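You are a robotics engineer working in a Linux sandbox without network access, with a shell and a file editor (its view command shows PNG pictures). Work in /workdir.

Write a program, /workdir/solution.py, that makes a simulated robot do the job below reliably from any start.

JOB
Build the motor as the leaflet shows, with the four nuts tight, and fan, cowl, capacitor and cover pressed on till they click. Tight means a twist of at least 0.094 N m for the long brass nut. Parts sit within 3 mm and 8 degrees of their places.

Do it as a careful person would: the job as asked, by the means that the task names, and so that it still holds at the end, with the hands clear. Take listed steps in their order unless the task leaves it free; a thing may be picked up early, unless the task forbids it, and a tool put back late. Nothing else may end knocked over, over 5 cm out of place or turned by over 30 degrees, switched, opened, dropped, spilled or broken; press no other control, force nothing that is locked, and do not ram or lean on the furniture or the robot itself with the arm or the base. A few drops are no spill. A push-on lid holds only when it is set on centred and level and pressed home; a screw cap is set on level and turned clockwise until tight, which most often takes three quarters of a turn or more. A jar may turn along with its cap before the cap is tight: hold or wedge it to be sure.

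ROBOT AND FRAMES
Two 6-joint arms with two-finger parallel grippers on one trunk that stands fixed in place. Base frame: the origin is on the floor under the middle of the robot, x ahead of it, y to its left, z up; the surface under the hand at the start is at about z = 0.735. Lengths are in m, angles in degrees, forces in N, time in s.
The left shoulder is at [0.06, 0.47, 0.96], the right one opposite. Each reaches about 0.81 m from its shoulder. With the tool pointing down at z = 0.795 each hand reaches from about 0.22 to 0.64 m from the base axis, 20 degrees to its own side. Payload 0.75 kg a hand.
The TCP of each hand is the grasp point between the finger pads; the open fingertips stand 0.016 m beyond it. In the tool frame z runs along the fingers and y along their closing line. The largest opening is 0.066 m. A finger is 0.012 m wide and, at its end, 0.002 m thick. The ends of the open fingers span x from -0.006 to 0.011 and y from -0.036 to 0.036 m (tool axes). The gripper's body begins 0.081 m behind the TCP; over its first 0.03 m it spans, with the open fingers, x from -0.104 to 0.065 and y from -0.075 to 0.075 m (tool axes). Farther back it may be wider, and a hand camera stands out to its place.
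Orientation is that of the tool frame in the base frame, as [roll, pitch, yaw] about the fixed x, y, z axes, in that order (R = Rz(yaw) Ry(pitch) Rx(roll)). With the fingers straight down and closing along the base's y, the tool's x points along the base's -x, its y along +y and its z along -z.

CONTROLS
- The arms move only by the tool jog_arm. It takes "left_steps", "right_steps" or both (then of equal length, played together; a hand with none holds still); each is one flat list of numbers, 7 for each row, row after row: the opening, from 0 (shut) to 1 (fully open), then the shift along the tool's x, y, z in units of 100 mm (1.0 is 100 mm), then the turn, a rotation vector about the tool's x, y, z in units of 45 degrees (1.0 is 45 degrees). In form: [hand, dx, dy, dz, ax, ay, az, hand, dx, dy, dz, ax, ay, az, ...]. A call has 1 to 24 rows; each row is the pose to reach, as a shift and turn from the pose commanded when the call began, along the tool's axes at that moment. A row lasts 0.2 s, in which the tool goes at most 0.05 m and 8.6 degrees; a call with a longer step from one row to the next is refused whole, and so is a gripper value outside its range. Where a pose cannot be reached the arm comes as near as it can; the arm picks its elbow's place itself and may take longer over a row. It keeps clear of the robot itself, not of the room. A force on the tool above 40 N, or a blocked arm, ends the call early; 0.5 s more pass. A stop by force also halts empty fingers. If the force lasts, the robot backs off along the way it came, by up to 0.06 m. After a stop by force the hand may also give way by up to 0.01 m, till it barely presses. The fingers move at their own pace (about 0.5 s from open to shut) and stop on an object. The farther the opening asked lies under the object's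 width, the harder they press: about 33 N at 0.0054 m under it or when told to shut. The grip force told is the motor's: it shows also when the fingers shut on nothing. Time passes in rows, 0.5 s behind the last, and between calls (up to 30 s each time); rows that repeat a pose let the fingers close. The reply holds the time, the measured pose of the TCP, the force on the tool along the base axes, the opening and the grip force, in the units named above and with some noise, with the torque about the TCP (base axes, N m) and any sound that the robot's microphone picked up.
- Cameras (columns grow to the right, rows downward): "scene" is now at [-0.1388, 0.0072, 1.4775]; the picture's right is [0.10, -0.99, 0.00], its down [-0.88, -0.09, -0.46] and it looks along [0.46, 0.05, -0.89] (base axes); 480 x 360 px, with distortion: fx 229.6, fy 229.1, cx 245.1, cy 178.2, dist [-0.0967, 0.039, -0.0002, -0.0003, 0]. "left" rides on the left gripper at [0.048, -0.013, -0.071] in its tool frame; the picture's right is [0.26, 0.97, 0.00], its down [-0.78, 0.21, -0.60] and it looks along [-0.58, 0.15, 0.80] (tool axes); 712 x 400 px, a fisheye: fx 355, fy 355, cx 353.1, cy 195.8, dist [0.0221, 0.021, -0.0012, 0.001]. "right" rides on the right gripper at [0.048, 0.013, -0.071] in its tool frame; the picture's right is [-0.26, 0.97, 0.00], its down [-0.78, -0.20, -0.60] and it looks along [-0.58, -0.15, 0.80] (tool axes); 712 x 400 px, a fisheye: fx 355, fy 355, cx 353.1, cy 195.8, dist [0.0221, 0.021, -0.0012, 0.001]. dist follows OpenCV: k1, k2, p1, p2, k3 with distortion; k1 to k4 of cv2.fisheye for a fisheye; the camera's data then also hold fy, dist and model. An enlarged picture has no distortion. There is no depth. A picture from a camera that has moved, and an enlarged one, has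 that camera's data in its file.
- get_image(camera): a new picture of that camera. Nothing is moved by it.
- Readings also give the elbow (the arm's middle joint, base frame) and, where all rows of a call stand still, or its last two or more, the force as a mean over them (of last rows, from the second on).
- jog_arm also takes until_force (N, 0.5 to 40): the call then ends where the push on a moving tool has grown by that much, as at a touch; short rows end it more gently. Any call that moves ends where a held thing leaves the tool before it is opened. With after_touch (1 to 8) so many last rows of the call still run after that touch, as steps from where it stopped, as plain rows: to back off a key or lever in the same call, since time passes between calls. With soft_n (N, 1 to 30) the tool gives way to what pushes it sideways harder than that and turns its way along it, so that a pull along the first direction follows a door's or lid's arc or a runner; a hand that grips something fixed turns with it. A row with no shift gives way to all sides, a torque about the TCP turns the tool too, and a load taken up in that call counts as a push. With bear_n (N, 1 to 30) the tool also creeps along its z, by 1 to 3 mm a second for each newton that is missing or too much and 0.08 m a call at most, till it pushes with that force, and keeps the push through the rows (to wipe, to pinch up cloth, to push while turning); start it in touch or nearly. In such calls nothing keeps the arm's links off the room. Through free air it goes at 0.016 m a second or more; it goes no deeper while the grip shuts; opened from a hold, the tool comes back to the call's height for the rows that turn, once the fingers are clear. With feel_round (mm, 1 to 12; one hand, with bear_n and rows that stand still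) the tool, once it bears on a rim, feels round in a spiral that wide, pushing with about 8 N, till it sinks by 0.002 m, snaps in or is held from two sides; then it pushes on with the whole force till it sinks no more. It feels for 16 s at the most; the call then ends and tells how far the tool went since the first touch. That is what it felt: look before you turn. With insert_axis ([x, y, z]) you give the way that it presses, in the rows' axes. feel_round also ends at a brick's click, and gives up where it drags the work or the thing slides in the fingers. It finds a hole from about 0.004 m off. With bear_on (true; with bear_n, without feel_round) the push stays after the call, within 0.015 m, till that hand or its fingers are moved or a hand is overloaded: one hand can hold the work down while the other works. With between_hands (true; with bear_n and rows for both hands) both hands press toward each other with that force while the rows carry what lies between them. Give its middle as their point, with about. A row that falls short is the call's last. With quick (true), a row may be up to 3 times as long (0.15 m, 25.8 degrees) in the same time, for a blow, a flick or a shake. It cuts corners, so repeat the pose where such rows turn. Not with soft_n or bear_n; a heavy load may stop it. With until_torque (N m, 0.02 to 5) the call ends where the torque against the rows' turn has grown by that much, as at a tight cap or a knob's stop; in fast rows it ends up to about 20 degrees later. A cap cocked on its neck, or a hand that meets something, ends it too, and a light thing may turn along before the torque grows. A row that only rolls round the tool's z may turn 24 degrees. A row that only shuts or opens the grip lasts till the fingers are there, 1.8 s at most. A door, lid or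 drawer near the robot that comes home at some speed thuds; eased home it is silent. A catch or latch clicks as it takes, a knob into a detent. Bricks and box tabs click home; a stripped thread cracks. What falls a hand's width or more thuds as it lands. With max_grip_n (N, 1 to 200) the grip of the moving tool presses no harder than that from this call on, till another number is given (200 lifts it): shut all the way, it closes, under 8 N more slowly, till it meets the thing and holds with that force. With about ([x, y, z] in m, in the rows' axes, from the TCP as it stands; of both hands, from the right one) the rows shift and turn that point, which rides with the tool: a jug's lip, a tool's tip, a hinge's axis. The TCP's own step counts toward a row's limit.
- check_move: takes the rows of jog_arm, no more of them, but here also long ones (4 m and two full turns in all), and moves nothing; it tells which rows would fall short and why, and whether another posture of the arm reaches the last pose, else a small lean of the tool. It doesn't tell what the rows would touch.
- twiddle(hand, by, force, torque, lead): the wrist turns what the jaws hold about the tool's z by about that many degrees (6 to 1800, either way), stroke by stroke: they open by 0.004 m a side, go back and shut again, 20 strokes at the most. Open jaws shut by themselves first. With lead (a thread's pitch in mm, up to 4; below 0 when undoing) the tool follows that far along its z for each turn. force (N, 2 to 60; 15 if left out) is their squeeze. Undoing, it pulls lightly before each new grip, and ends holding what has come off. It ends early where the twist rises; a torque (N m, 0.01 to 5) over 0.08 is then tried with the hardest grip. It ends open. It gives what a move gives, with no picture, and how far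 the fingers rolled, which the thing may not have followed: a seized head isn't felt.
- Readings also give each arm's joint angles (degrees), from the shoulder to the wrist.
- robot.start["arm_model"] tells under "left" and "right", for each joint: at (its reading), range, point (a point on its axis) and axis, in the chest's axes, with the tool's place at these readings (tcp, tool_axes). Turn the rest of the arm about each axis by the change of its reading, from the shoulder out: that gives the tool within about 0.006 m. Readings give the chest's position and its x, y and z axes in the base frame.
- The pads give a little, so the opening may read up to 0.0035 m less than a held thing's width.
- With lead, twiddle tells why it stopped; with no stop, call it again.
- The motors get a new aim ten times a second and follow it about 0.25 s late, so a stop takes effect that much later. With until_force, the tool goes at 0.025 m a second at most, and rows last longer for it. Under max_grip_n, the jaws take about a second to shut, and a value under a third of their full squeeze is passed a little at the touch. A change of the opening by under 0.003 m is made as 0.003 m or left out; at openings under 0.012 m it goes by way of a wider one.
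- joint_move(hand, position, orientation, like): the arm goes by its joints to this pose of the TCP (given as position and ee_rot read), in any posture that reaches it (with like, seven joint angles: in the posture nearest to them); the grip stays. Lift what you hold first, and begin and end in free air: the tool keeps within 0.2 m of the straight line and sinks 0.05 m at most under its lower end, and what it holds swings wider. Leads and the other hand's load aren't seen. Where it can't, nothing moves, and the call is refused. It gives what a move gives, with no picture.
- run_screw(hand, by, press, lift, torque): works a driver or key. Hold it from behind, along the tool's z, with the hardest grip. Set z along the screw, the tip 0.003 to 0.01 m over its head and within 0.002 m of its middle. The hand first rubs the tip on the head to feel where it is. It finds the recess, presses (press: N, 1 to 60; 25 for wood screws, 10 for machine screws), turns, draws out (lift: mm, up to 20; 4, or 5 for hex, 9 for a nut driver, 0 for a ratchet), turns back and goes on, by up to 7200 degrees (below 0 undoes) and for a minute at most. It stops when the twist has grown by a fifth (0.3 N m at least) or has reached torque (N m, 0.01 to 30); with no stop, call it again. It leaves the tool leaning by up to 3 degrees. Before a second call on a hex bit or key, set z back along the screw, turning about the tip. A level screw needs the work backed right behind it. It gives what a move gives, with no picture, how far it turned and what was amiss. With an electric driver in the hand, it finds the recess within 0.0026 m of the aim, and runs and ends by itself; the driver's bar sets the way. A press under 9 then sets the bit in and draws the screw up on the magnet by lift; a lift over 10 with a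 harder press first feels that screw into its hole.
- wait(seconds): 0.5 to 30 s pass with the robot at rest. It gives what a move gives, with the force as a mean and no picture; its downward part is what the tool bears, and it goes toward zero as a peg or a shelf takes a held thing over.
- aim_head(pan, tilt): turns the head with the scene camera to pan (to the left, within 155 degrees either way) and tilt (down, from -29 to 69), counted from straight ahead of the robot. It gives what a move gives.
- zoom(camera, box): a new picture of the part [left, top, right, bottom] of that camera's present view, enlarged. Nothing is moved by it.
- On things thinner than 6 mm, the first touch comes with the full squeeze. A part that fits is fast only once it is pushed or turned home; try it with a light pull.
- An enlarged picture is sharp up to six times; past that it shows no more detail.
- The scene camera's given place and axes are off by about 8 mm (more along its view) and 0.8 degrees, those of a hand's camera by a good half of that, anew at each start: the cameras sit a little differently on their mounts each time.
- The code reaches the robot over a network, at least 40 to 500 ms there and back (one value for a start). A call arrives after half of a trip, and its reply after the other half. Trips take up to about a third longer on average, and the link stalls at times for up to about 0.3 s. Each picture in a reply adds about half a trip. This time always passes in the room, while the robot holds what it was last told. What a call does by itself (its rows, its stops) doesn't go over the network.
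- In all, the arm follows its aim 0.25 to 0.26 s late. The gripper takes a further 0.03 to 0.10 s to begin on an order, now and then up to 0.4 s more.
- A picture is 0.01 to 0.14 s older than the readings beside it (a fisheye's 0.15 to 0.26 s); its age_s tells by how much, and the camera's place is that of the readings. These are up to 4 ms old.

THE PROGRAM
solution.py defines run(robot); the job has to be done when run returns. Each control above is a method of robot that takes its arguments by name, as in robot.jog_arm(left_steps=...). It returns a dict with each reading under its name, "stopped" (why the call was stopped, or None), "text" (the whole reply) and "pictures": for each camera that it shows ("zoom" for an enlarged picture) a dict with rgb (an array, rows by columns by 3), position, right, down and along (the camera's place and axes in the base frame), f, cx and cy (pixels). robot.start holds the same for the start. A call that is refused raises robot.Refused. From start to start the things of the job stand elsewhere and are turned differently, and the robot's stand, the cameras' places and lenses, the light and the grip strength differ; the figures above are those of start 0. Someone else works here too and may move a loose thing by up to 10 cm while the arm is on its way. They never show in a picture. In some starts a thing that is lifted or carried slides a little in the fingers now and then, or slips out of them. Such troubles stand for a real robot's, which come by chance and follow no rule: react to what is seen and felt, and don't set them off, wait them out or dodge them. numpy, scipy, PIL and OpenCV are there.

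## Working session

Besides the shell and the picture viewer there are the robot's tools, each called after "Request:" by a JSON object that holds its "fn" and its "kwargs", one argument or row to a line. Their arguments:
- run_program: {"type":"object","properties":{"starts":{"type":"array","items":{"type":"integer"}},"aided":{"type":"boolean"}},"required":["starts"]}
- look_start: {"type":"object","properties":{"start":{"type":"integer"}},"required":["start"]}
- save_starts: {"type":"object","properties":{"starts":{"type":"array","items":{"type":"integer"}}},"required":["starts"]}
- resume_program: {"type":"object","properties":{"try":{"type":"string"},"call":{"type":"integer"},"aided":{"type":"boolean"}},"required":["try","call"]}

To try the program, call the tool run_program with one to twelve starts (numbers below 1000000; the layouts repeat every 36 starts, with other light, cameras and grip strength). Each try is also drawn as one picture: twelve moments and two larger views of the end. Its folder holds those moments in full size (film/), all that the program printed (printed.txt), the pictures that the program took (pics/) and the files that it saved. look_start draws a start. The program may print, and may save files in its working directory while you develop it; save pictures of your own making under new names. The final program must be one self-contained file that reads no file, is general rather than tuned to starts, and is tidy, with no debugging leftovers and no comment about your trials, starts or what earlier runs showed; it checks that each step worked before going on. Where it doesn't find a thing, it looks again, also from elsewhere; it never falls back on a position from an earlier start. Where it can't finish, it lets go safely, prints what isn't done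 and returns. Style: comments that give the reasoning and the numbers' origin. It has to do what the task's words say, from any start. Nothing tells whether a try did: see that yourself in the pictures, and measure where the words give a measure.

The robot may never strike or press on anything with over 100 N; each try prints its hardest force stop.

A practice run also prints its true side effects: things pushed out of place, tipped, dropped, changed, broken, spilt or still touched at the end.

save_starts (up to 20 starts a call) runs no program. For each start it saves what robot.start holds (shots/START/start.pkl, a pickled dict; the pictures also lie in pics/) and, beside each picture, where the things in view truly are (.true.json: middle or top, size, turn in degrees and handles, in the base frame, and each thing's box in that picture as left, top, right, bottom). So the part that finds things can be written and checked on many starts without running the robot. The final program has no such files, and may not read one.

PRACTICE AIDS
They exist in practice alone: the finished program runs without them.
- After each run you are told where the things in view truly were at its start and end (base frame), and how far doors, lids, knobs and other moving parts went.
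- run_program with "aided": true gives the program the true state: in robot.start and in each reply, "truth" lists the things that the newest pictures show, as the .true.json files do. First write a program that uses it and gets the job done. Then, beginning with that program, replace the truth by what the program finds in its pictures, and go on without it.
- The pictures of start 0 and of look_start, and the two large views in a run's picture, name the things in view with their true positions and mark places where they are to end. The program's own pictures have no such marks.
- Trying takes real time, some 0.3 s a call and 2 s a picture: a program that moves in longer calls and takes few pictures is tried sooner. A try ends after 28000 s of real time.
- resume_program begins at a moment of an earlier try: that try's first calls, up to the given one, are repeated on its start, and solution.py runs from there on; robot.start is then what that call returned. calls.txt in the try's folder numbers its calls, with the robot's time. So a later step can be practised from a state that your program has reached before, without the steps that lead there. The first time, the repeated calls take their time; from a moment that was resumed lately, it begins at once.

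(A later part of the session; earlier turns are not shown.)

View /workdir/runs/003_start6/film.png

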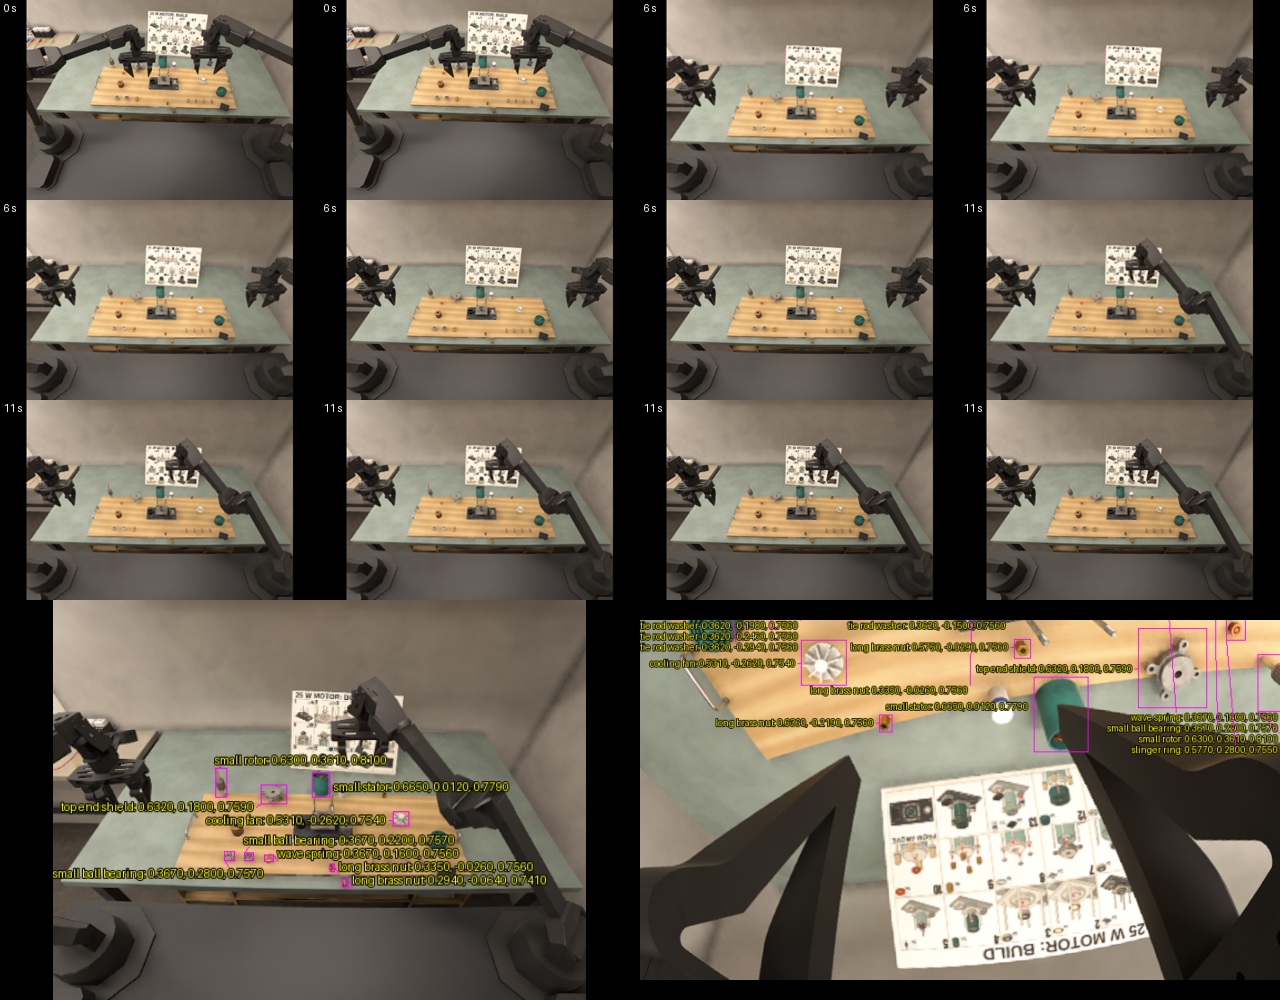

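```bash
cd /workdir; python3 -c "
import cv2, numpy as np
p='runs/003_start6/pics/'
a=cv2.resize(cv2.imread(p+'006_zoom.png'),None,fx=2.5,fy=2.5,interpolation=cv2.INTER_CUBIC); cv2.imwrite('tmp/a.png',a)
ims=[cv2.imread(p+f'0{i}_zoom.png') for i in (11,12,13,14)]
g=np.vstack([np.hstack(ims[:2]),np.hstack(ims[2:])])[::-1,::-1]
cv2.imwrite('tmp/b.png',g)
"
```

```text
(no output)
```

View /workdir/tmp/a.png

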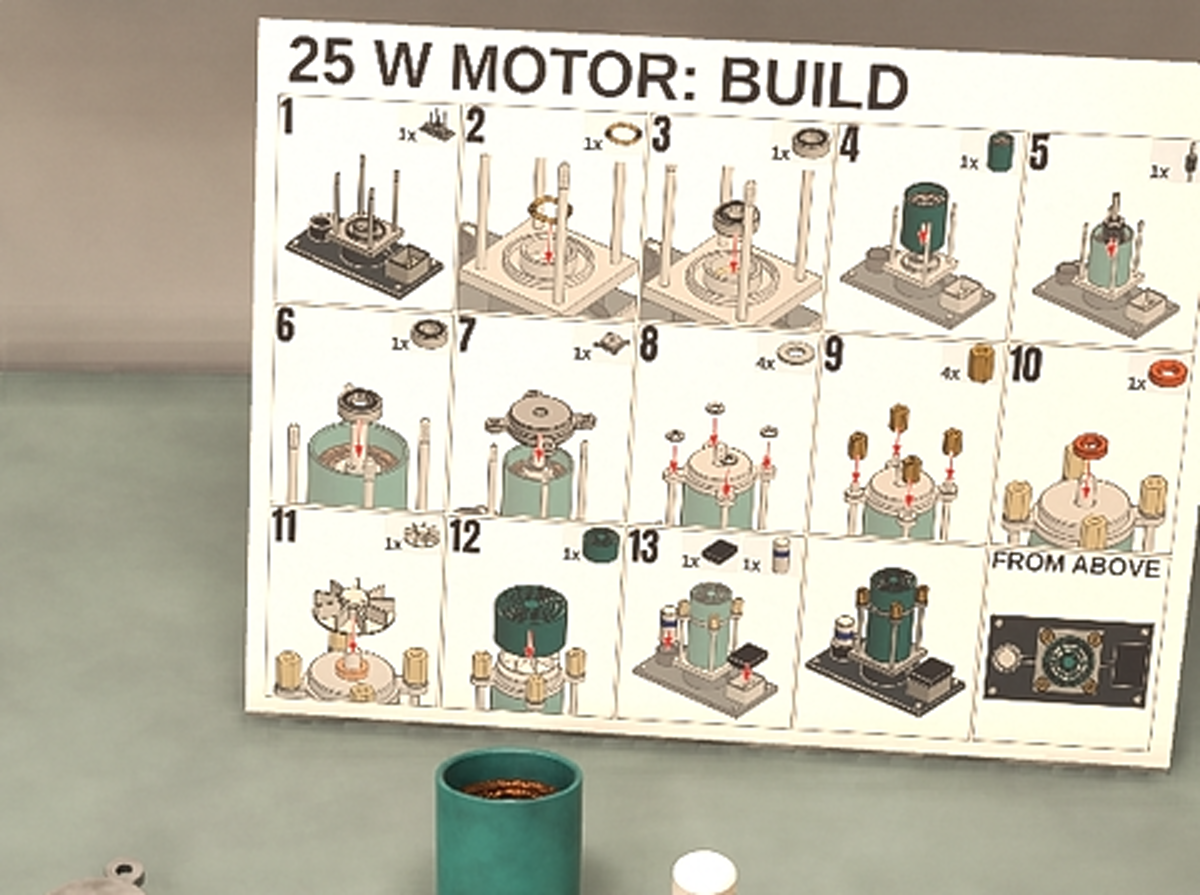

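View /workdir/tmp/b.png

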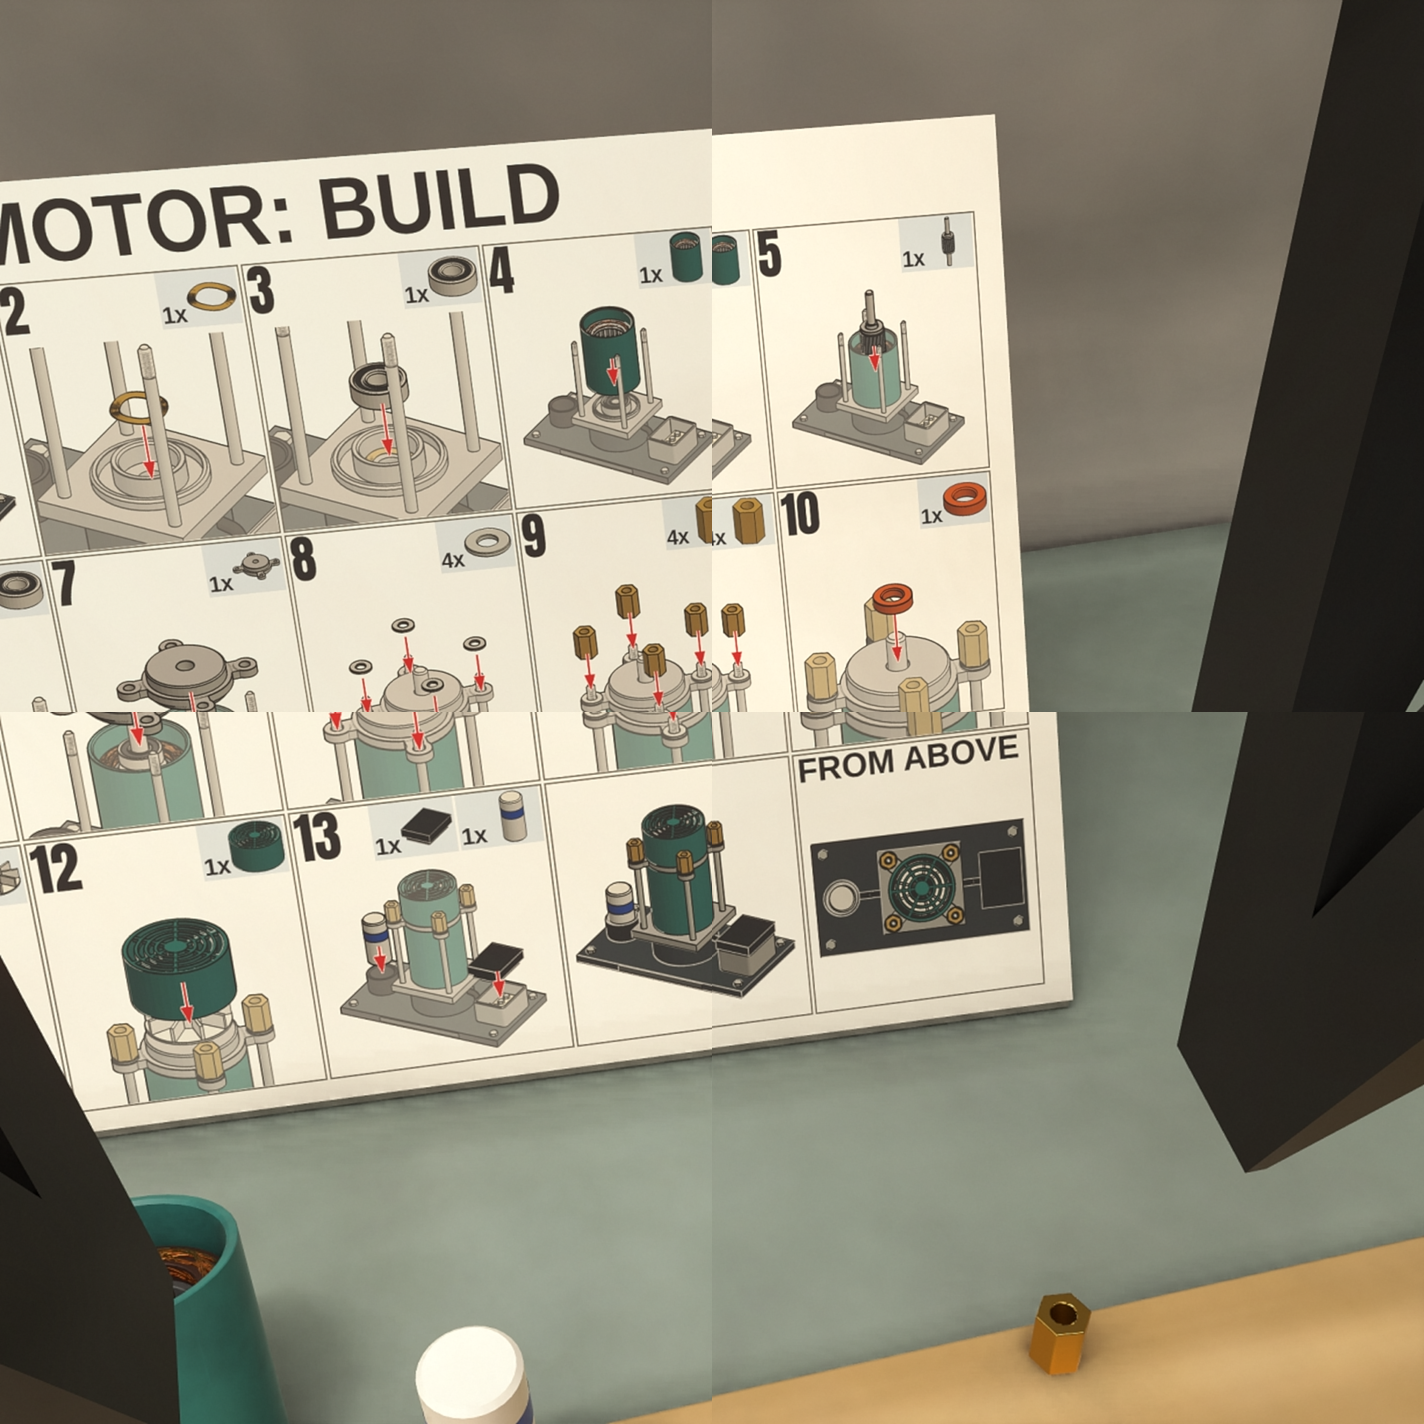

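```bash
cd /workdir; python3 -c "
import json,collections
allp=collections.defaultdict(list)
for i in range(20):
    seen={}
    for c in ('scene','left','right'):
        for t in json.load(open(f'shots/{i}/pics/000_{c}.true.json'))['things']:
            seen[(t['name'],tuple(t['centre']))]=t
    for (n,c),t in seen.items(): allp[n].append((i,t))
for n,l in allp.items():
    print(n, set(tuple(t['size']) for i,t in l), set(k for i,t in l for k in t))
    print('   ',' '.join(f\"{i}:({t['centre'][0]:.3f},{t['centre'][1]:.3f},{t['centre'][2]:.3f};{t['yaw']:.0f}{'' if not t['tilt'] else ' TILT'+str(t['tilt'])})\" for i,t in l if n not in('tie rod washer','small ball bearing') ))
"
```

```text
wave spring {(0.026, 0.026, 0.002)} {'foot_top_z', 'size', 'name', 'centre', 'tilt', 'box', 'yaw'}
    0:(0.267,0.210,0.756;-90) 1:(0.367,0.210,0.756;-90) 2:(0.367,0.210,0.756;-90) 3:(0.317,0.260,0.756;-90) 4:(0.417,0.160,0.756;-90) 5:(0.417,0.110,0.756;-90) 6:(0.367,0.160,0.756;-90) 7:(0.417,0.110,0.756;-90) 8:(0.317,0.160,0.756;-90) 9:(0.417,0.110,0.756;-90) 10:(0.367,0.210,0.756;-90) 11:(0.317,0.210,0.756;-90) 12:(0.367,0.110,0.756;-90) 13:(0.367,0.110,0.756;-90) 14:(0.317,0.160,0.756;-90) 15:(0.317,0.060,0.756;-90) 16:(0.367,0.110,0.756;-90) 17:(0.317,0.210,0.756;-90) 18:(0.317,0.160,0.756;-90) 19:(0.317,0.060,0.756;-90)
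small ball bearing {(0.026, 0.026, 0.008)} {'foot_top_z', 'size', 'name', 'centre', 'tilt', 'box', 'yaw'}
    
small stator {(0.06, 0.06, 0.072)} {'foot_top_z', 'size', 'name', 'centre', 'tilt', 'box', 'yaw'}
    0:(0.416,0.220,0.783;41) 1:(0.356,0.138,0.783;-14) 2:(0.512,0.256,0.783;65) 3:(0.593,0.017,0.783;-117) 4:(0.660,0.074,0.783;40) 5:(0.401,0.052,0.783;-174) 6:(0.665,0.012,0.779;87 TILT19) 7:(0.408,0.025,0.783;-6) 8:(0.474,0.200,0.783;100) 9:(0.691,0.046,0.783;91) 10:(0.362,-0.001,0.783;30) 11:(0.521,0.220,0.783;-53) 12:(0.328,0.000,0.783;9) 13:(0.639,0.207,0.783;-11) 14:(0.391,0.189,0.783;54) 15:(0.393,0.053,0.783;-161) 16:(0.326,0.035,0.783;-135) 17:(0.594,0.352,0.783;-148) 18:(0.616,-0.085,0.779;-96 TILT19) 19:(0.315,-0.081,0.783;-118)
small rotor {(0.031, 0.031, 0.127)} {'foot_top_z', 'size', 'name', 'centre', 'tilt', 'box', 'yaw'}
    0:(0.416,0.309,0.810;132) 1:(0.518,0.307,0.810;17) 2:(0.601,0.388,0.810;-167) 3:(0.387,0.474,0.810;-90) 4:(0.639,0.345,0.810;41) 5:(0.638,0.321,0.810;45) 6:(0.630,0.361,0.810;-176) 7:(0.530,0.260,0.810;-84) 8:(0.457,0.305,0.810;-155) 9:(0.448,0.304,0.810;59) 10:(0.553,0.408,0.810;97) 11:(0.316,0.416,0.810;-98) 12:(0.437,0.298,0.810;-7) 13:(0.523,0.258,0.810;13) 14:(0.462,0.261,0.810;178) 15:(0.329,0.233,0.810;-4) 16:(0.489,0.320,0.810;-165) 17:(0.473,0.319,0.810;-11) 18:(0.580,0.291,0.810;180) 19:(0.330,0.226,0.810;64)
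top end shield {(0.072, 0.072, 0.024)} {'foot_top_z', 'size', 'name', 'centre', 'tilt', 'box', 'yaw'}
    0:(0.224,0.099,0.759;-162) 1:(0.636,0.225,0.759;136) 2:(0.658,0.029,0.755;-64 TILT24) 3:(0.576,0.138,0.759;92) 4:(0.532,0.181,0.759;-131) 5:(0.682,0.151,0.759;107) 6:(0.632,0.180,0.759;-56) 7:(0.691,0.302,0.759;-122) 8:(0.609,0.213,0.755;168 TILT26) 9:(0.566,0.128,0.759;120) 10:(0.602,0.165,0.759;-113) 11:(0.571,0.111,0.759;105) 12:(0.460,0.113,0.759;-16) 13:(0.637,0.014,0.759;-40) 14:(0.590,0.225,0.759;176) 15:(0.572,0.073,0.759;-154) 16:(0.465,0.144,0.759;-161) 17:(0.616,0.058,0.752;6 TILT22) 18:(0.293,0.090,0.759;-99) 19:(0.445,0.065,0.759;-76)
tie rod washer {(0.015, 0.015, 0.002)} {'foot_top_z', 'size', 'name', 'centre', 'tilt', 'box', 'yaw'}
    
slinger ring {(0.02, 0.02, 0.005)} {'foot_top_z', 'size', 'name', 'centre', 'tilt', 'box', 'yaw'}
    0:(0.477,0.330,0.755;-90) 1:(0.577,0.330,0.755;-90) 2:(0.577,0.330,0.755;-90) 3:(0.527,0.380,0.755;-90) 4:(0.627,0.280,0.755;-90) 5:(0.627,0.230,0.755;-90) 6:(0.577,0.280,0.755;-90) 7:(0.627,0.230,0.755;-90) 8:(0.527,0.280,0.755;-90) 9:(0.627,0.230,0.755;-90) 10:(0.577,0.330,0.755;-90) 11:(0.527,0.330,0.755;-90) 12:(0.577,0.230,0.755;-90) 13:(0.577,0.230,0.755;-90) 14:(0.527,0.280,0.755;-90) 15:(0.527,0.180,0.755;-90) 16:(0.577,0.230,0.755;-90) 18:(0.527,0.280,0.755;-90) 19:(0.527,0.180,0.755;-90)
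long brass nut {(0.013, 0.015, 0.018)} {'foot_top_z', 'size', 'name', 'centre', 'tilt', 'box', 'yaw'}
    0:(0.312,0.235,0.756;-49) 0:(0.384,-0.200,0.756;6) 0:(0.493,-0.274,0.756;135) 0:(0.309,-0.303,0.756;55) 1:(0.393,-0.215,0.756;-38) 1:(0.637,-0.240,0.756;98) 1:(0.337,-0.322,0.756;6) 2:(0.624,0.145,0.756;172) 2:(0.333,-0.018,0.756;48) 2:(0.452,-0.200,0.756;-105) 2:(0.292,-0.123,0.742;64 TILT90) 3:(0.386,-0.018,0.756;-151) 3:(0.520,-0.017,0.756;-61) 3:(0.259,-0.160,0.744;103) 3:(0.328,-0.015,0.756;-105) 4:(0.382,0.097,0.756;123) 4:(0.568,-0.214,0.756;-14) 4:(0.639,-0.176,0.756;13) 4:(0.378,-0.367,0.756;161) 5:(0.666,-0.093,0.756;40) 5:(0.533,0.068,0.756;-24) 5:(0.351,-0.277,0.741;66 TILT90) 5:(0.446,-0.267,0.756;135) 6:(0.335,-0.026,0.756;38) 6:(0.294,-0.064,0.741;132 TILT90) 6:(0.636,-0.219,0.756;172) 7:(0.491,0.108,0.756;-147) 7:(0.408,-0.043,0.756;-44) 7:(0.370,-0.105,0.756;-180) 8:(0.259,-0.336,0.744;-105) 8:(0.437,-0.121,0.756;120) 8:(0.279,0.003,0.756;-96) 8:(0.450,-0.238,0.756;-164) 9:(0.690,-0.337,0.756;32) 9:(0.531,-0.191,0.756;136) 9:(0.415,-0.138,0.756;170) 9:(0.497,-0.174,0.756;95) 10:(0.405,0.198,0.756;65) 10:(0.320,0.065,0.756;-50) 10:(0.320,-0.215,0.756;97) 11:(0.308,0.094,0.756;-168) 11:(0.242,-0.326,0.742;118 TILT90) 11:(0.376,-0.304,0.756;-66) 12:(0.341,0.069,0.756;166) 12:(0.363,-0.170,0.756;-17) 12:(0.443,-0.340,0.756;-147) 12:(0.616,-0.381,0.756;-128) 13:(0.369,-0.373,0.756;32) 13:(0.307,-0.198,0.744;61) 13:(0.333,-0.350,0.756;-82) 13:(0.655,-0.150,0.744;-173) 14:(0.284,-0.059,0.756;144) 14:(0.483,-0.252,0.756;-161) 14:(0.452,-0.117,0.756;-133) 14:(0.469,-0.205,0.756;-131) 15:(0.275,-0.480,0.756;94) 15:(0.407,-0.277,0.756;-52) 15:(0.606,-0.226,0.744;-59) 15:(0.367,-0.478,0.756;147) 16:(0.641,-0.299,0.756;129) 16:(0.588,-0.190,0.756;-42) 16:(0.606,-0.412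,0.756;-129) 16:(0.439,-0.240,0.756;118) 17:(0.301,0.065,0.756;148) 17:(0.501,-0.150,0.756;-28) 17:(0.552,-0.278,0.756;-26) 17:(0.394,-0.212,0.756;-101) 18:(0.532,-0.116,0.756;-114) 18:(0.536,-0.170,0.756;-30) 18:(0.529,0.021,0.756;13) 18:(0.358,-0.326,0.756;-105) 19:(0.518,-0.068,0.756;-112) 19:(0.360,0.024,0.756;45) 19:(0.385,-0.268,0.756;-73) 19:(0.361,-0.369,0.756;83)
cooling fan {(0.05, 0.05, 0.014)} {'foot_top_z', 'size', 'name', 'centre', 'tilt', 'box', 'yaw'}
    0:(0.544,-0.207,0.754;-161) 1:(0.479,-0.167,0.754;-153) 2:(0.590,-0.086,0.754;-153) 3:(0.296,-0.278,0.754;-138) 4:(0.385,-0.089,0.754;55) 5:(0.407,-0.071,0.754;-42) 6:(0.531,-0.262,0.754;-110) 7:(0.670,-0.181,0.754;-117) 8:(0.582,0.028,0.754;43) 9:(0.666,-0.148,0.754;55) 10:(0.472,-0.139,0.754;-102) 11:(0.569,-0.133,0.754;-179) 12:(0.651,-0.234,0.753;-124 TILT28) 13:(0.511,-0.190,0.754;-80) 14:(0.591,0.078,0.754;107) 15:(0.319,-0.111,0.754;-97) 16:(0.346,-0.079,0.754;105) 17:(0.399,0.228,0.754;22) 18:(0.445,-0.224,0.754;-138) 19:(0.568,-0.438,0.754;80)
fan cowl {(0.06, 0.06, 0.033)} {'foot_top_z', 'size', 'name', 'centre', 'tilt', 'box', 'yaw'}
    1:(0.611,0.107,0.763;-105) 6:(0.427,-0.362,0.763;-68) 7:(0.620,-0.308,0.763;143) 10:(0.577,-0.168,0.763;-23) 11:(0.566,-0.270,0.763;-122) 17:(0.307,-0.323,0.763;-56)
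```

```bash
cd /workdir; pip list 2>/dev/null | head -30; which gcc g++ cc
cat > kin.py <<'EOF'
import numpy as np, cv2, pickle, time
from scipy.spatial.transform import Rotation as Rot
def rpy(a): return Rot.from_euler('xyz', a, degrees=True).as_matrix()
DOWN=np.diag([-1.,1,-1])
def Rz(d): return Rot.from_euler('z',d,degrees=True).as_matrix()
def Ry(d): return Rot.from_euler('y',d,degrees=True).as_matrix()
def Rx(d): return Rot.from_euler('x',d,degrees=True).as_matrix()
def rv(v): return Rot.from_rotvec(v).as_matrix()
def tool(yaw,tilt=0): return Rz(yaw)@Ry(-tilt)@DOWN
SH={'left':np.array([0.06,0.47,0.96]),'right':np.array([0.06,-0.47,0.96])}
def reach(side,p,R): return np.linalg.norm(np.array(p)-0.2*R[:,2]-SH[side])
def fk(model,q,chest=np.array([0,0,0.96])):
    R=np.eye(3); t=np.zeros(3); axes=[]; pts=[]
    for a,p,ax,qq in zip(model['at'],model['point'],model['axis'],q):
        ax=np.array(ax); p=np.array(p)
        axes.append(R@ax); pts.append(R@p+t+chest)
        if not ax.any(): continue
        r=rv(ax/np.linalg.norm(ax)*np.radians(qq-a))
        t=R@(p-r@p)+t; R=R@r
    return R@np.array(model['tcp'])+t+chest, R@np.array(model['tool_axes']).T, np.array(axes), np.array(pts)
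def camR(pic): return np.array([pic['right'],pic['down'],pic['along']]).T
def proj_cam(pic,X):
    X=np.atleast_2d(X)
    if pic.get('model')=='fisheye':
        r=np.hypot(X[:,0],X[:,1]); th=np.arctan2(r,X[:,2]); k=pic['dist']; t2=th*th
        s=th*(1+t2*(k[0]+t2*(k[1]+t2*(k[2]+t2*k[3]))))/np.maximum(r,1e-12)
        return np.c_[pic['cx']+pic['f']*s*X[:,0],pic['cy']+pic['fy']*s*X[:,1]]
    x=X[:,0]/X[:,2]; y=X[:,1]/X[:,2]
    if pic.get('model')=='radial':
        k1,k2,p1,p2,k3=pic['dist']; r2=x*x+y*y; d=1+r2*(k1+r2*(k2+r2*k3))
        x,y=x*d+2*p1*x*y+p2*(r2+2*x*x), y*d+p1*(r2+2*y*y)+2*p2*x*y
    return np.c_[pic['cx']+pic['f']*x,pic['cy']+pic.get('fy',pic['f'])*y]
def proj(pic,P,pos=None,R=None):
    pos=pic['position'] if pos is None else pos; R=camR(pic) if R is None else R
    return proj_cam(pic,(np.atleast_2d(P)-pos)@R)
def ray_cam(pic,uv):
    uv=np.atleast_2d(np.array(uv,float)); x=(uv[:,0]-pic['cx'])/pic['f']; y=(uv[:,1]-pic['cy'])/pic.get('fy',pic['f'])
    if pic.get('model')=='fisheye':
        d=np.hypot(x,y); th=d.copy(); k=pic['dist']
        for _ in range(8):
            t2=th*th; th=d/(1+t2*(k[0]+t2*(k[1]+t2*(k[2]+t2*k[3]))))
        s=np.sin(th)/np.maximum(d,1e-12); return np.c_[x*s,y*s,np.cos(th)]
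    if pic.get('model')=='radial':
        K=np.array([[pic['f'],0,pic['cx']],[0,pic['fy'],pic['cy']],[0,0,1]])
        x,y=cv2.undistortPoints(uv.reshape(-1,1,2),K,np.array(pic['dist'])).reshape(-1,2).T
    v=np.c_[x,y,np.ones_like(x)]; return v/np.linalg.norm(v,axis=1)[:,None]
def onplane(pic,uv,z,pos=None,R=None):
    pos=pic['position'] if pos is None else pos; R=camR(pic) if R is None else R
    d=ray_cam(pic,uv)@R.T; return pos+d*((z-pos[2])/d[:,2])[:,None]
class Log:
    def __init__(s,robot): s.r=robot; s.log=[('start',{},robot.start)]; s.start=robot.start; s.last=robot.start; s.Refused=robot.Refused
    def __getattr__(s,n):
        def f(**k):
            t=time.time(); rep=getattr(s.r,n)(**k); rep['real']=time.time()-t; s.log.append((n,k,rep))
            if 'left_position' in rep: s.last=rep
            return rep
        return f
    def save(s): pickle.dump(s.log,open('log.pkl','wb'))
class Arm:
    def __init__(s,robot,side):
        s.r=robot; s.side=side
        s.p=np.array(robot.start[side+'_position']); s.R=rpy(robot.start[side+'_ee_rot']); s.g=1.0
    def meas(s): return np.array(s.r.last[s.side+'_position']), rpy(s.r.last[s.side+'_ee_rot'])
    def rows(s,p,R,g=None,n=None,step=0.04,hold=0):
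        g=s.g if g is None else g
        d=s.R.T@(np.array(p)-s.p); rv=Rot.from_matrix(s.R.T@R).as_rotvec(degrees=True)
        n=n or int(max(1,np.ceil(np.linalg.norm(d)/step),np.ceil(np.linalg.norm(rv)/8)))
        out=[]
        for i in list(range(1,n+1))+[n]*hold:
            out+= [g,*(d*i/n*10),*(rv*i/n/45)]
        return [float(x) for x in out]
    def go(s,p,R=None,g=None,**k):
        R=s.R if R is None else R
        rep=s.r.jog_arm(**{s.side+'_steps':s.rows(p,R,g,k.pop('n',None),k.pop('step',0.04),k.pop('hold',0))},**k)
        s.p=np.array(p,float); s.R=R
        if g is not None: s.g=g
        return rep
EOF
cat kin.py > solution.py; cat >> solution.py <<'EOF'
def zoomat(robot,cam,pic,P,half):
    u,v=proj(pic,P)[0]
    b=[max(0,u-half),max(0,v-half),min(711,u+half),min(399,v+half)]
    return robot.zoom(camera=cam,box=[int(x) for x in b])
def run(robot):
    t0=time.time()
    robot=Log(robot)
    L=Arm(robot,'left'); R=Arm(robot,'right')
    L.go([0.3,0.45,1.05],DOWN); R.go([0.3,-0.42,1.05],DOWN)
    robot.aim_head(pan=4,tilt=52)
    pic=robot.get_image(camera='scene')['pictures']['scene']
    for P in ([0.38,0.30,0.75],[0.38,0.06,0.75],[0.38,-0.18,0.75]):
        u,v=proj(pic,P)[0]; robot.zoom(camera='scene',box=[int(u-60),int(v-45),int(u+60),int(v+45)])
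    for yaw,tilt,p in [(-50,0,[0.38,0.10,0.95]),(-50,-15,[0.39,0.08,0.94]),(0,0,[0.33,0.06,0.93]),(-100,0,[0.41,0.13,0.93]),(-50,20,[0.32,0.14,0.85])]:
        L.go(p,tool(yaw,tilt),hold=2); robot.wait(seconds=1)
        robot.get_image(camera='left')
        robot.zoom(camera='left',box=[200,20,500,320])
    for p in ([0.25,0.21,0.81],[0.25,0.30,0.81],[0.46,0.33,0.90],[0.21,0.10,0.84],[0.39,0.22,0.87]):
        L.go([L.p[0],L.p[1],0.95],tool(0,0)); L.go([p[0],p[1],0.95]); L.go(p,hold=2); robot.wait(seconds=1)
        robot.get_image(camera='left')
        robot.zoom(camera='left',box=[230,20,470,260])
    L.go([L.p[0],L.p[1],1.0],tool(0,0)); L.go([0.3,0.45,1.0])
    for p in ([0.245,-0.148,0.80],[0.37,-0.2,0.81],[0.52,-0.207,0.81],[0.43,-0.11,0.83],[0.31,-0.10,0.83],[0.35,0.0,0.86]):
        R.go([R.p[0],R.p[1],0.93],tool(0,0)); R.go([p[0],p[1],0.93]); R.go(p,hold=2); robot.wait(seconds=1)
        robot.get_image(camera='right')
        robot.zoom(camera='right',box=[230,20,470,260])
    R.go([R.p[0],R.p[1],0.96])
    for g in (1,0.75,0.5,0.25,0):
        R.go(R.p,g=g,hold=2); robot.get_image(camera='right')
    robot.save()
    print('real',time.time()-t0, 'sim',robot.last['time_s'])
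    for n in ('jog_arm','get_image','zoom','wait'): print(n,np.mean([r['real'] for m,k,r in robot.log if m==n]))
EOF
```

```text
which: no gcc in (/usr/local/sbin:/usr/local/bin:/usr/sbin:/usr/bin:/sbin:/bin)
which: no g++ in (/usr/local/sbin:/usr/local/bin:/usr/sbin:/usr/bin:/sbin:/bin)
which: no cc in (/usr/local/sbin:/usr/local/bin:/usr/sbin:/usr/bin:/sbin:/bin)
```

Request:
{"fn": "run_program", "kwargs": {
  "starts": [0],
  "aided": true
}}

```text
start 0: the program ran to its end; ended at 169 s after 106 calls; force stops 0; side effects: none; picture: runs/004_start0/film.png
truly, at the start (base frame, m): wave spring middle [0.267, 0.21, 0.756], turned -90.0 degrees; small ball bearing middle [0.267, 0.27, 0.757], turned -90.0 degrees; small ball bearing middle [0.267, 0.33, 0.757], turned -90.0 degrees; small stator middle [0.416, 0.22, 0.783], turned 41.0 degrees; small rotor middle [0.416, 0.309, 0.81], turned 132.0 degrees; top end shield middle [0.224, 0.099, 0.759], turned -162.0 degrees; tie rod washer middle [0.262, -0.1, 0.756], turned -90.0 degrees; tie rod washer middle [0.262, -0.148, 0.756], turned -90.0 degrees; tie rod washer middle [0.262, -0.196, 0.756], turned -90.0 degrees; tie rod washer middle [0.262, -0.244, 0.756], turned -90.0 degrees; slinger ring middle [0.477, 0.33, 0.755], turned -90.0 degrees; long brass nut middle [0.312, 0.235, 0.756], turned -49.0 degrees; long brass nut middle [0.384, -0.2, 0.756], turned 6.0 degrees; long brass nut middle [0.493, -0.274, 0.756], turned 135.0 degrees; long brass nut middle [0.309, -0.303, 0.756], turned 55.0 degrees; cooling fan middle [0.544, -0.207, 0.754], turned -161.0 degrees
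truly, at the end (base frame, m): wave spring middle [0.267, 0.21, 0.756], turned -90.0 degrees; small ball bearing middle [0.267, 0.27, 0.757], turned -90.0 degrees; small ball bearing middle [0.267, 0.33, 0.757], turned -90.0 degrees; small stator middle [0.416, 0.22, 0.783], turned 41.0 degrees; small rotor middle [0.416, 0.309, 0.81], turned 132.0 degrees; top end shield middle [0.224, 0.099, 0.759], turned -162.0 degrees; tie rod washer middle [0.262, -0.1, 0.756], turned -90.0 degrees; tie rod washer middle [0.262, -0.148, 0.756], turned -90.0 degrees; tie rod washer middle [0.262, -0.196, 0.756], turned -90.0 degrees; tie rod washer middle [0.262, -0.244, 0.756], turned -90.0 degrees; slinger ring middle [0.477, 0.33, 0.755], turned -90.0 degrees; long brass nut middle [0.312, 0.235, 0.756], turned -49.0 degrees; long brass nut middle [0.384, -0.2, 0.756], turned 6.0 degrees; long brass nut middle [0.493, -0.274, 0.756], turned 135.0 degrees; long brass nut middle [0.309, -0.303, 0.756], turned 55.0 degrees; cooling fan middle [0.544, -0.207, 0.754], turned -161.0 degrees
real 212.39868998527527 sim 167.5
jog_arm 2.052607615788778
get_image 2.1396387707103384
zoom 1.899161878385042
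wait 1.7956459820270538
```

```bash
cd /workdir; ls runs; ls runs/*start0/ runs/*start0/pics | grep -v json | tr '\n' ' '
```

```text
002_start1
003_start6
004_start0
runs/004_start0/: calls.txt film film.png log.pkl pics printed.txt solution.py  runs/004_start0/pics: 000_left.png 000_right.png 000_scene.png 005_scene.png 006_zoom.png 007_zoom.png 008_zoom.png 012_left.png 013_zoom.png 017_left.png 018_zoom.png 022_left.png 023_zoom.png 027_left.png 028_zoom.png 032_left.png 033_zoom.png 040_left.png 041_zoom.png 047_left.png 048_zoom.png 055_left.png 056_zoom.png 063_left.png 064_zoom.png 070_left.png 071_zoom.png 081_right.png 082_zoom.png 088_right.png 089_zoom.png 095_right.png 096_zoom.png 102_right.png 103_zoom.png 110_right.png 111_zoom.png 117_right.png 118_zoom.png 121_right.png 123_right.png 126_right.png 128_right.png 130_right.png 
```

```bash
cd /workdir; cat > mont.py <<'EOF'
import sys,cv2,numpy as np
def mont(ims,out,cols=2,w=None,labels=None):
    ims=[cv2.imread(i) if isinstance(i,str) else i for i in ims]
    if w: ims=[cv2.resize(i,(w,int(round(i.shape[0]*w/i.shape[1]))),interpolation=cv2.INTER_AREA if w<i.shape[1] else cv2.INTER_CUBIC) for i in ims]
    W=max(i.shape[1] for i in ims); rows=[]
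    for r in range(0,len(ims),cols):
        grp=ims[r:r+cols]; H=max(i.shape[0] for i in grp); row=np.zeros((H,W*cols,3),np.uint8)
        for k,i in enumerate(grp):
            row[:i.shape[0],k*W:k*W+i.shape[1]]=i
            if labels: cv2.putText(row,str(labels[r+k]),(k*W+4,18),0,0.55,(0,255,255),2)
        rows.append(row)
    cv2.imwrite(out,np.vstack(rows))
if __name__=='__main__':
    import glob
    d=sys.argv[1]; cols=int(sys.argv[2]); w=int(sys.argv[3])
    fs=[sorted(glob.glob(f'{d}/pics/{int(n):03d}_*.png'))[0] for n in sys.argv[4:]]
    mont(fs,'tmp/m.png',cols,w,sys.argv[4:])
EOF
python3 mont.py runs/004_start0 2 700 6 7 8 12; cp tmp/m.png tmp/a.png; python3 mont.py runs/004_start0 2 712 13 18 23 33
```

```text
(no output)
```

View /workdir/tmp/a.png

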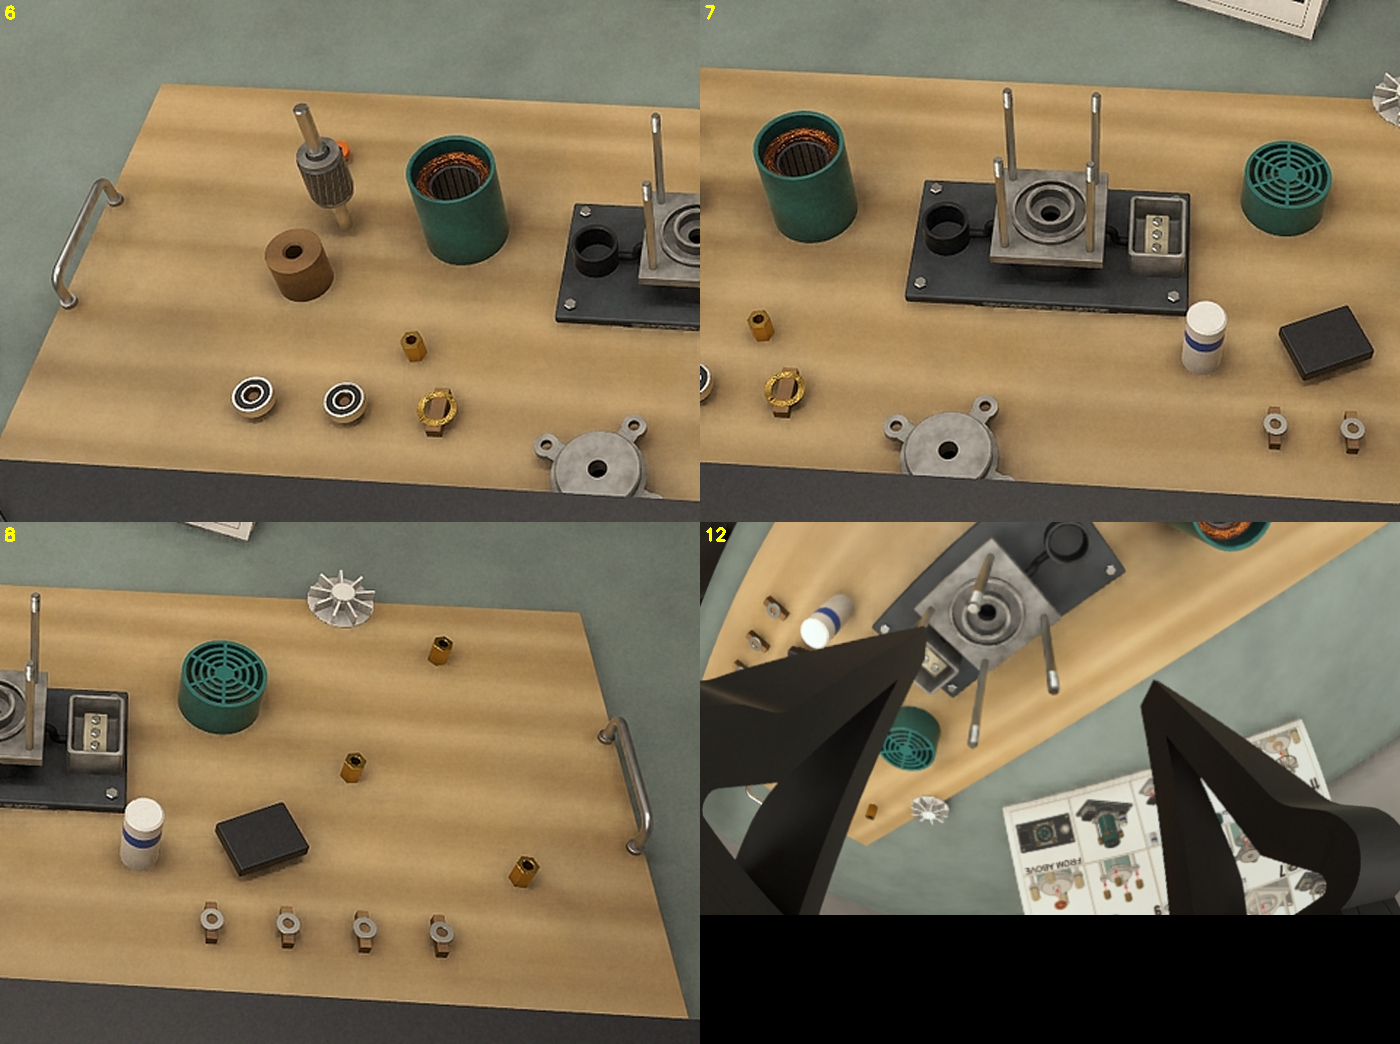

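View /workdir/tmp/m.png

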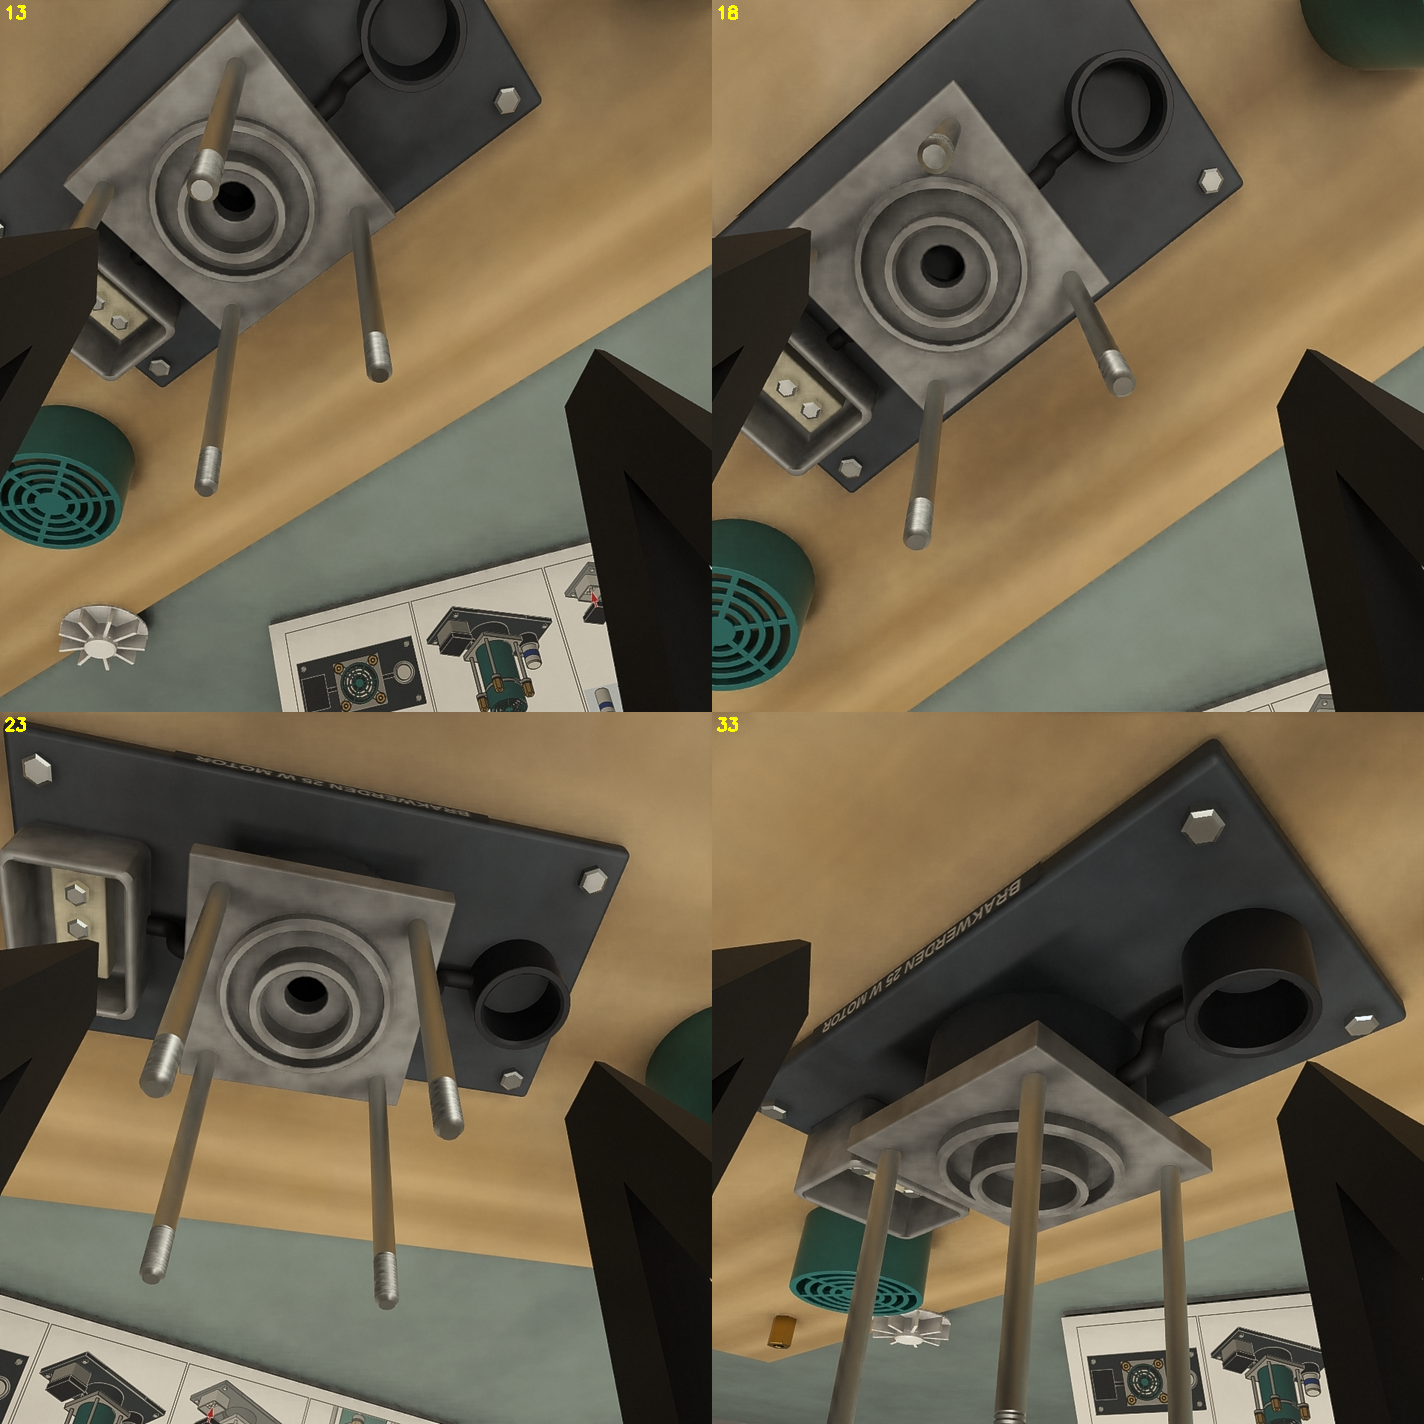

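```bash
cd /workdir; python3 mont.py runs/004_start0 3 520 41 48 56 64 71 82 89 96 103 111 118 28; cp tmp/m.png tmp/a.png; python3 mont.py runs/004_start0 2 712 121 126 128 130
```

```text
(no output)
```

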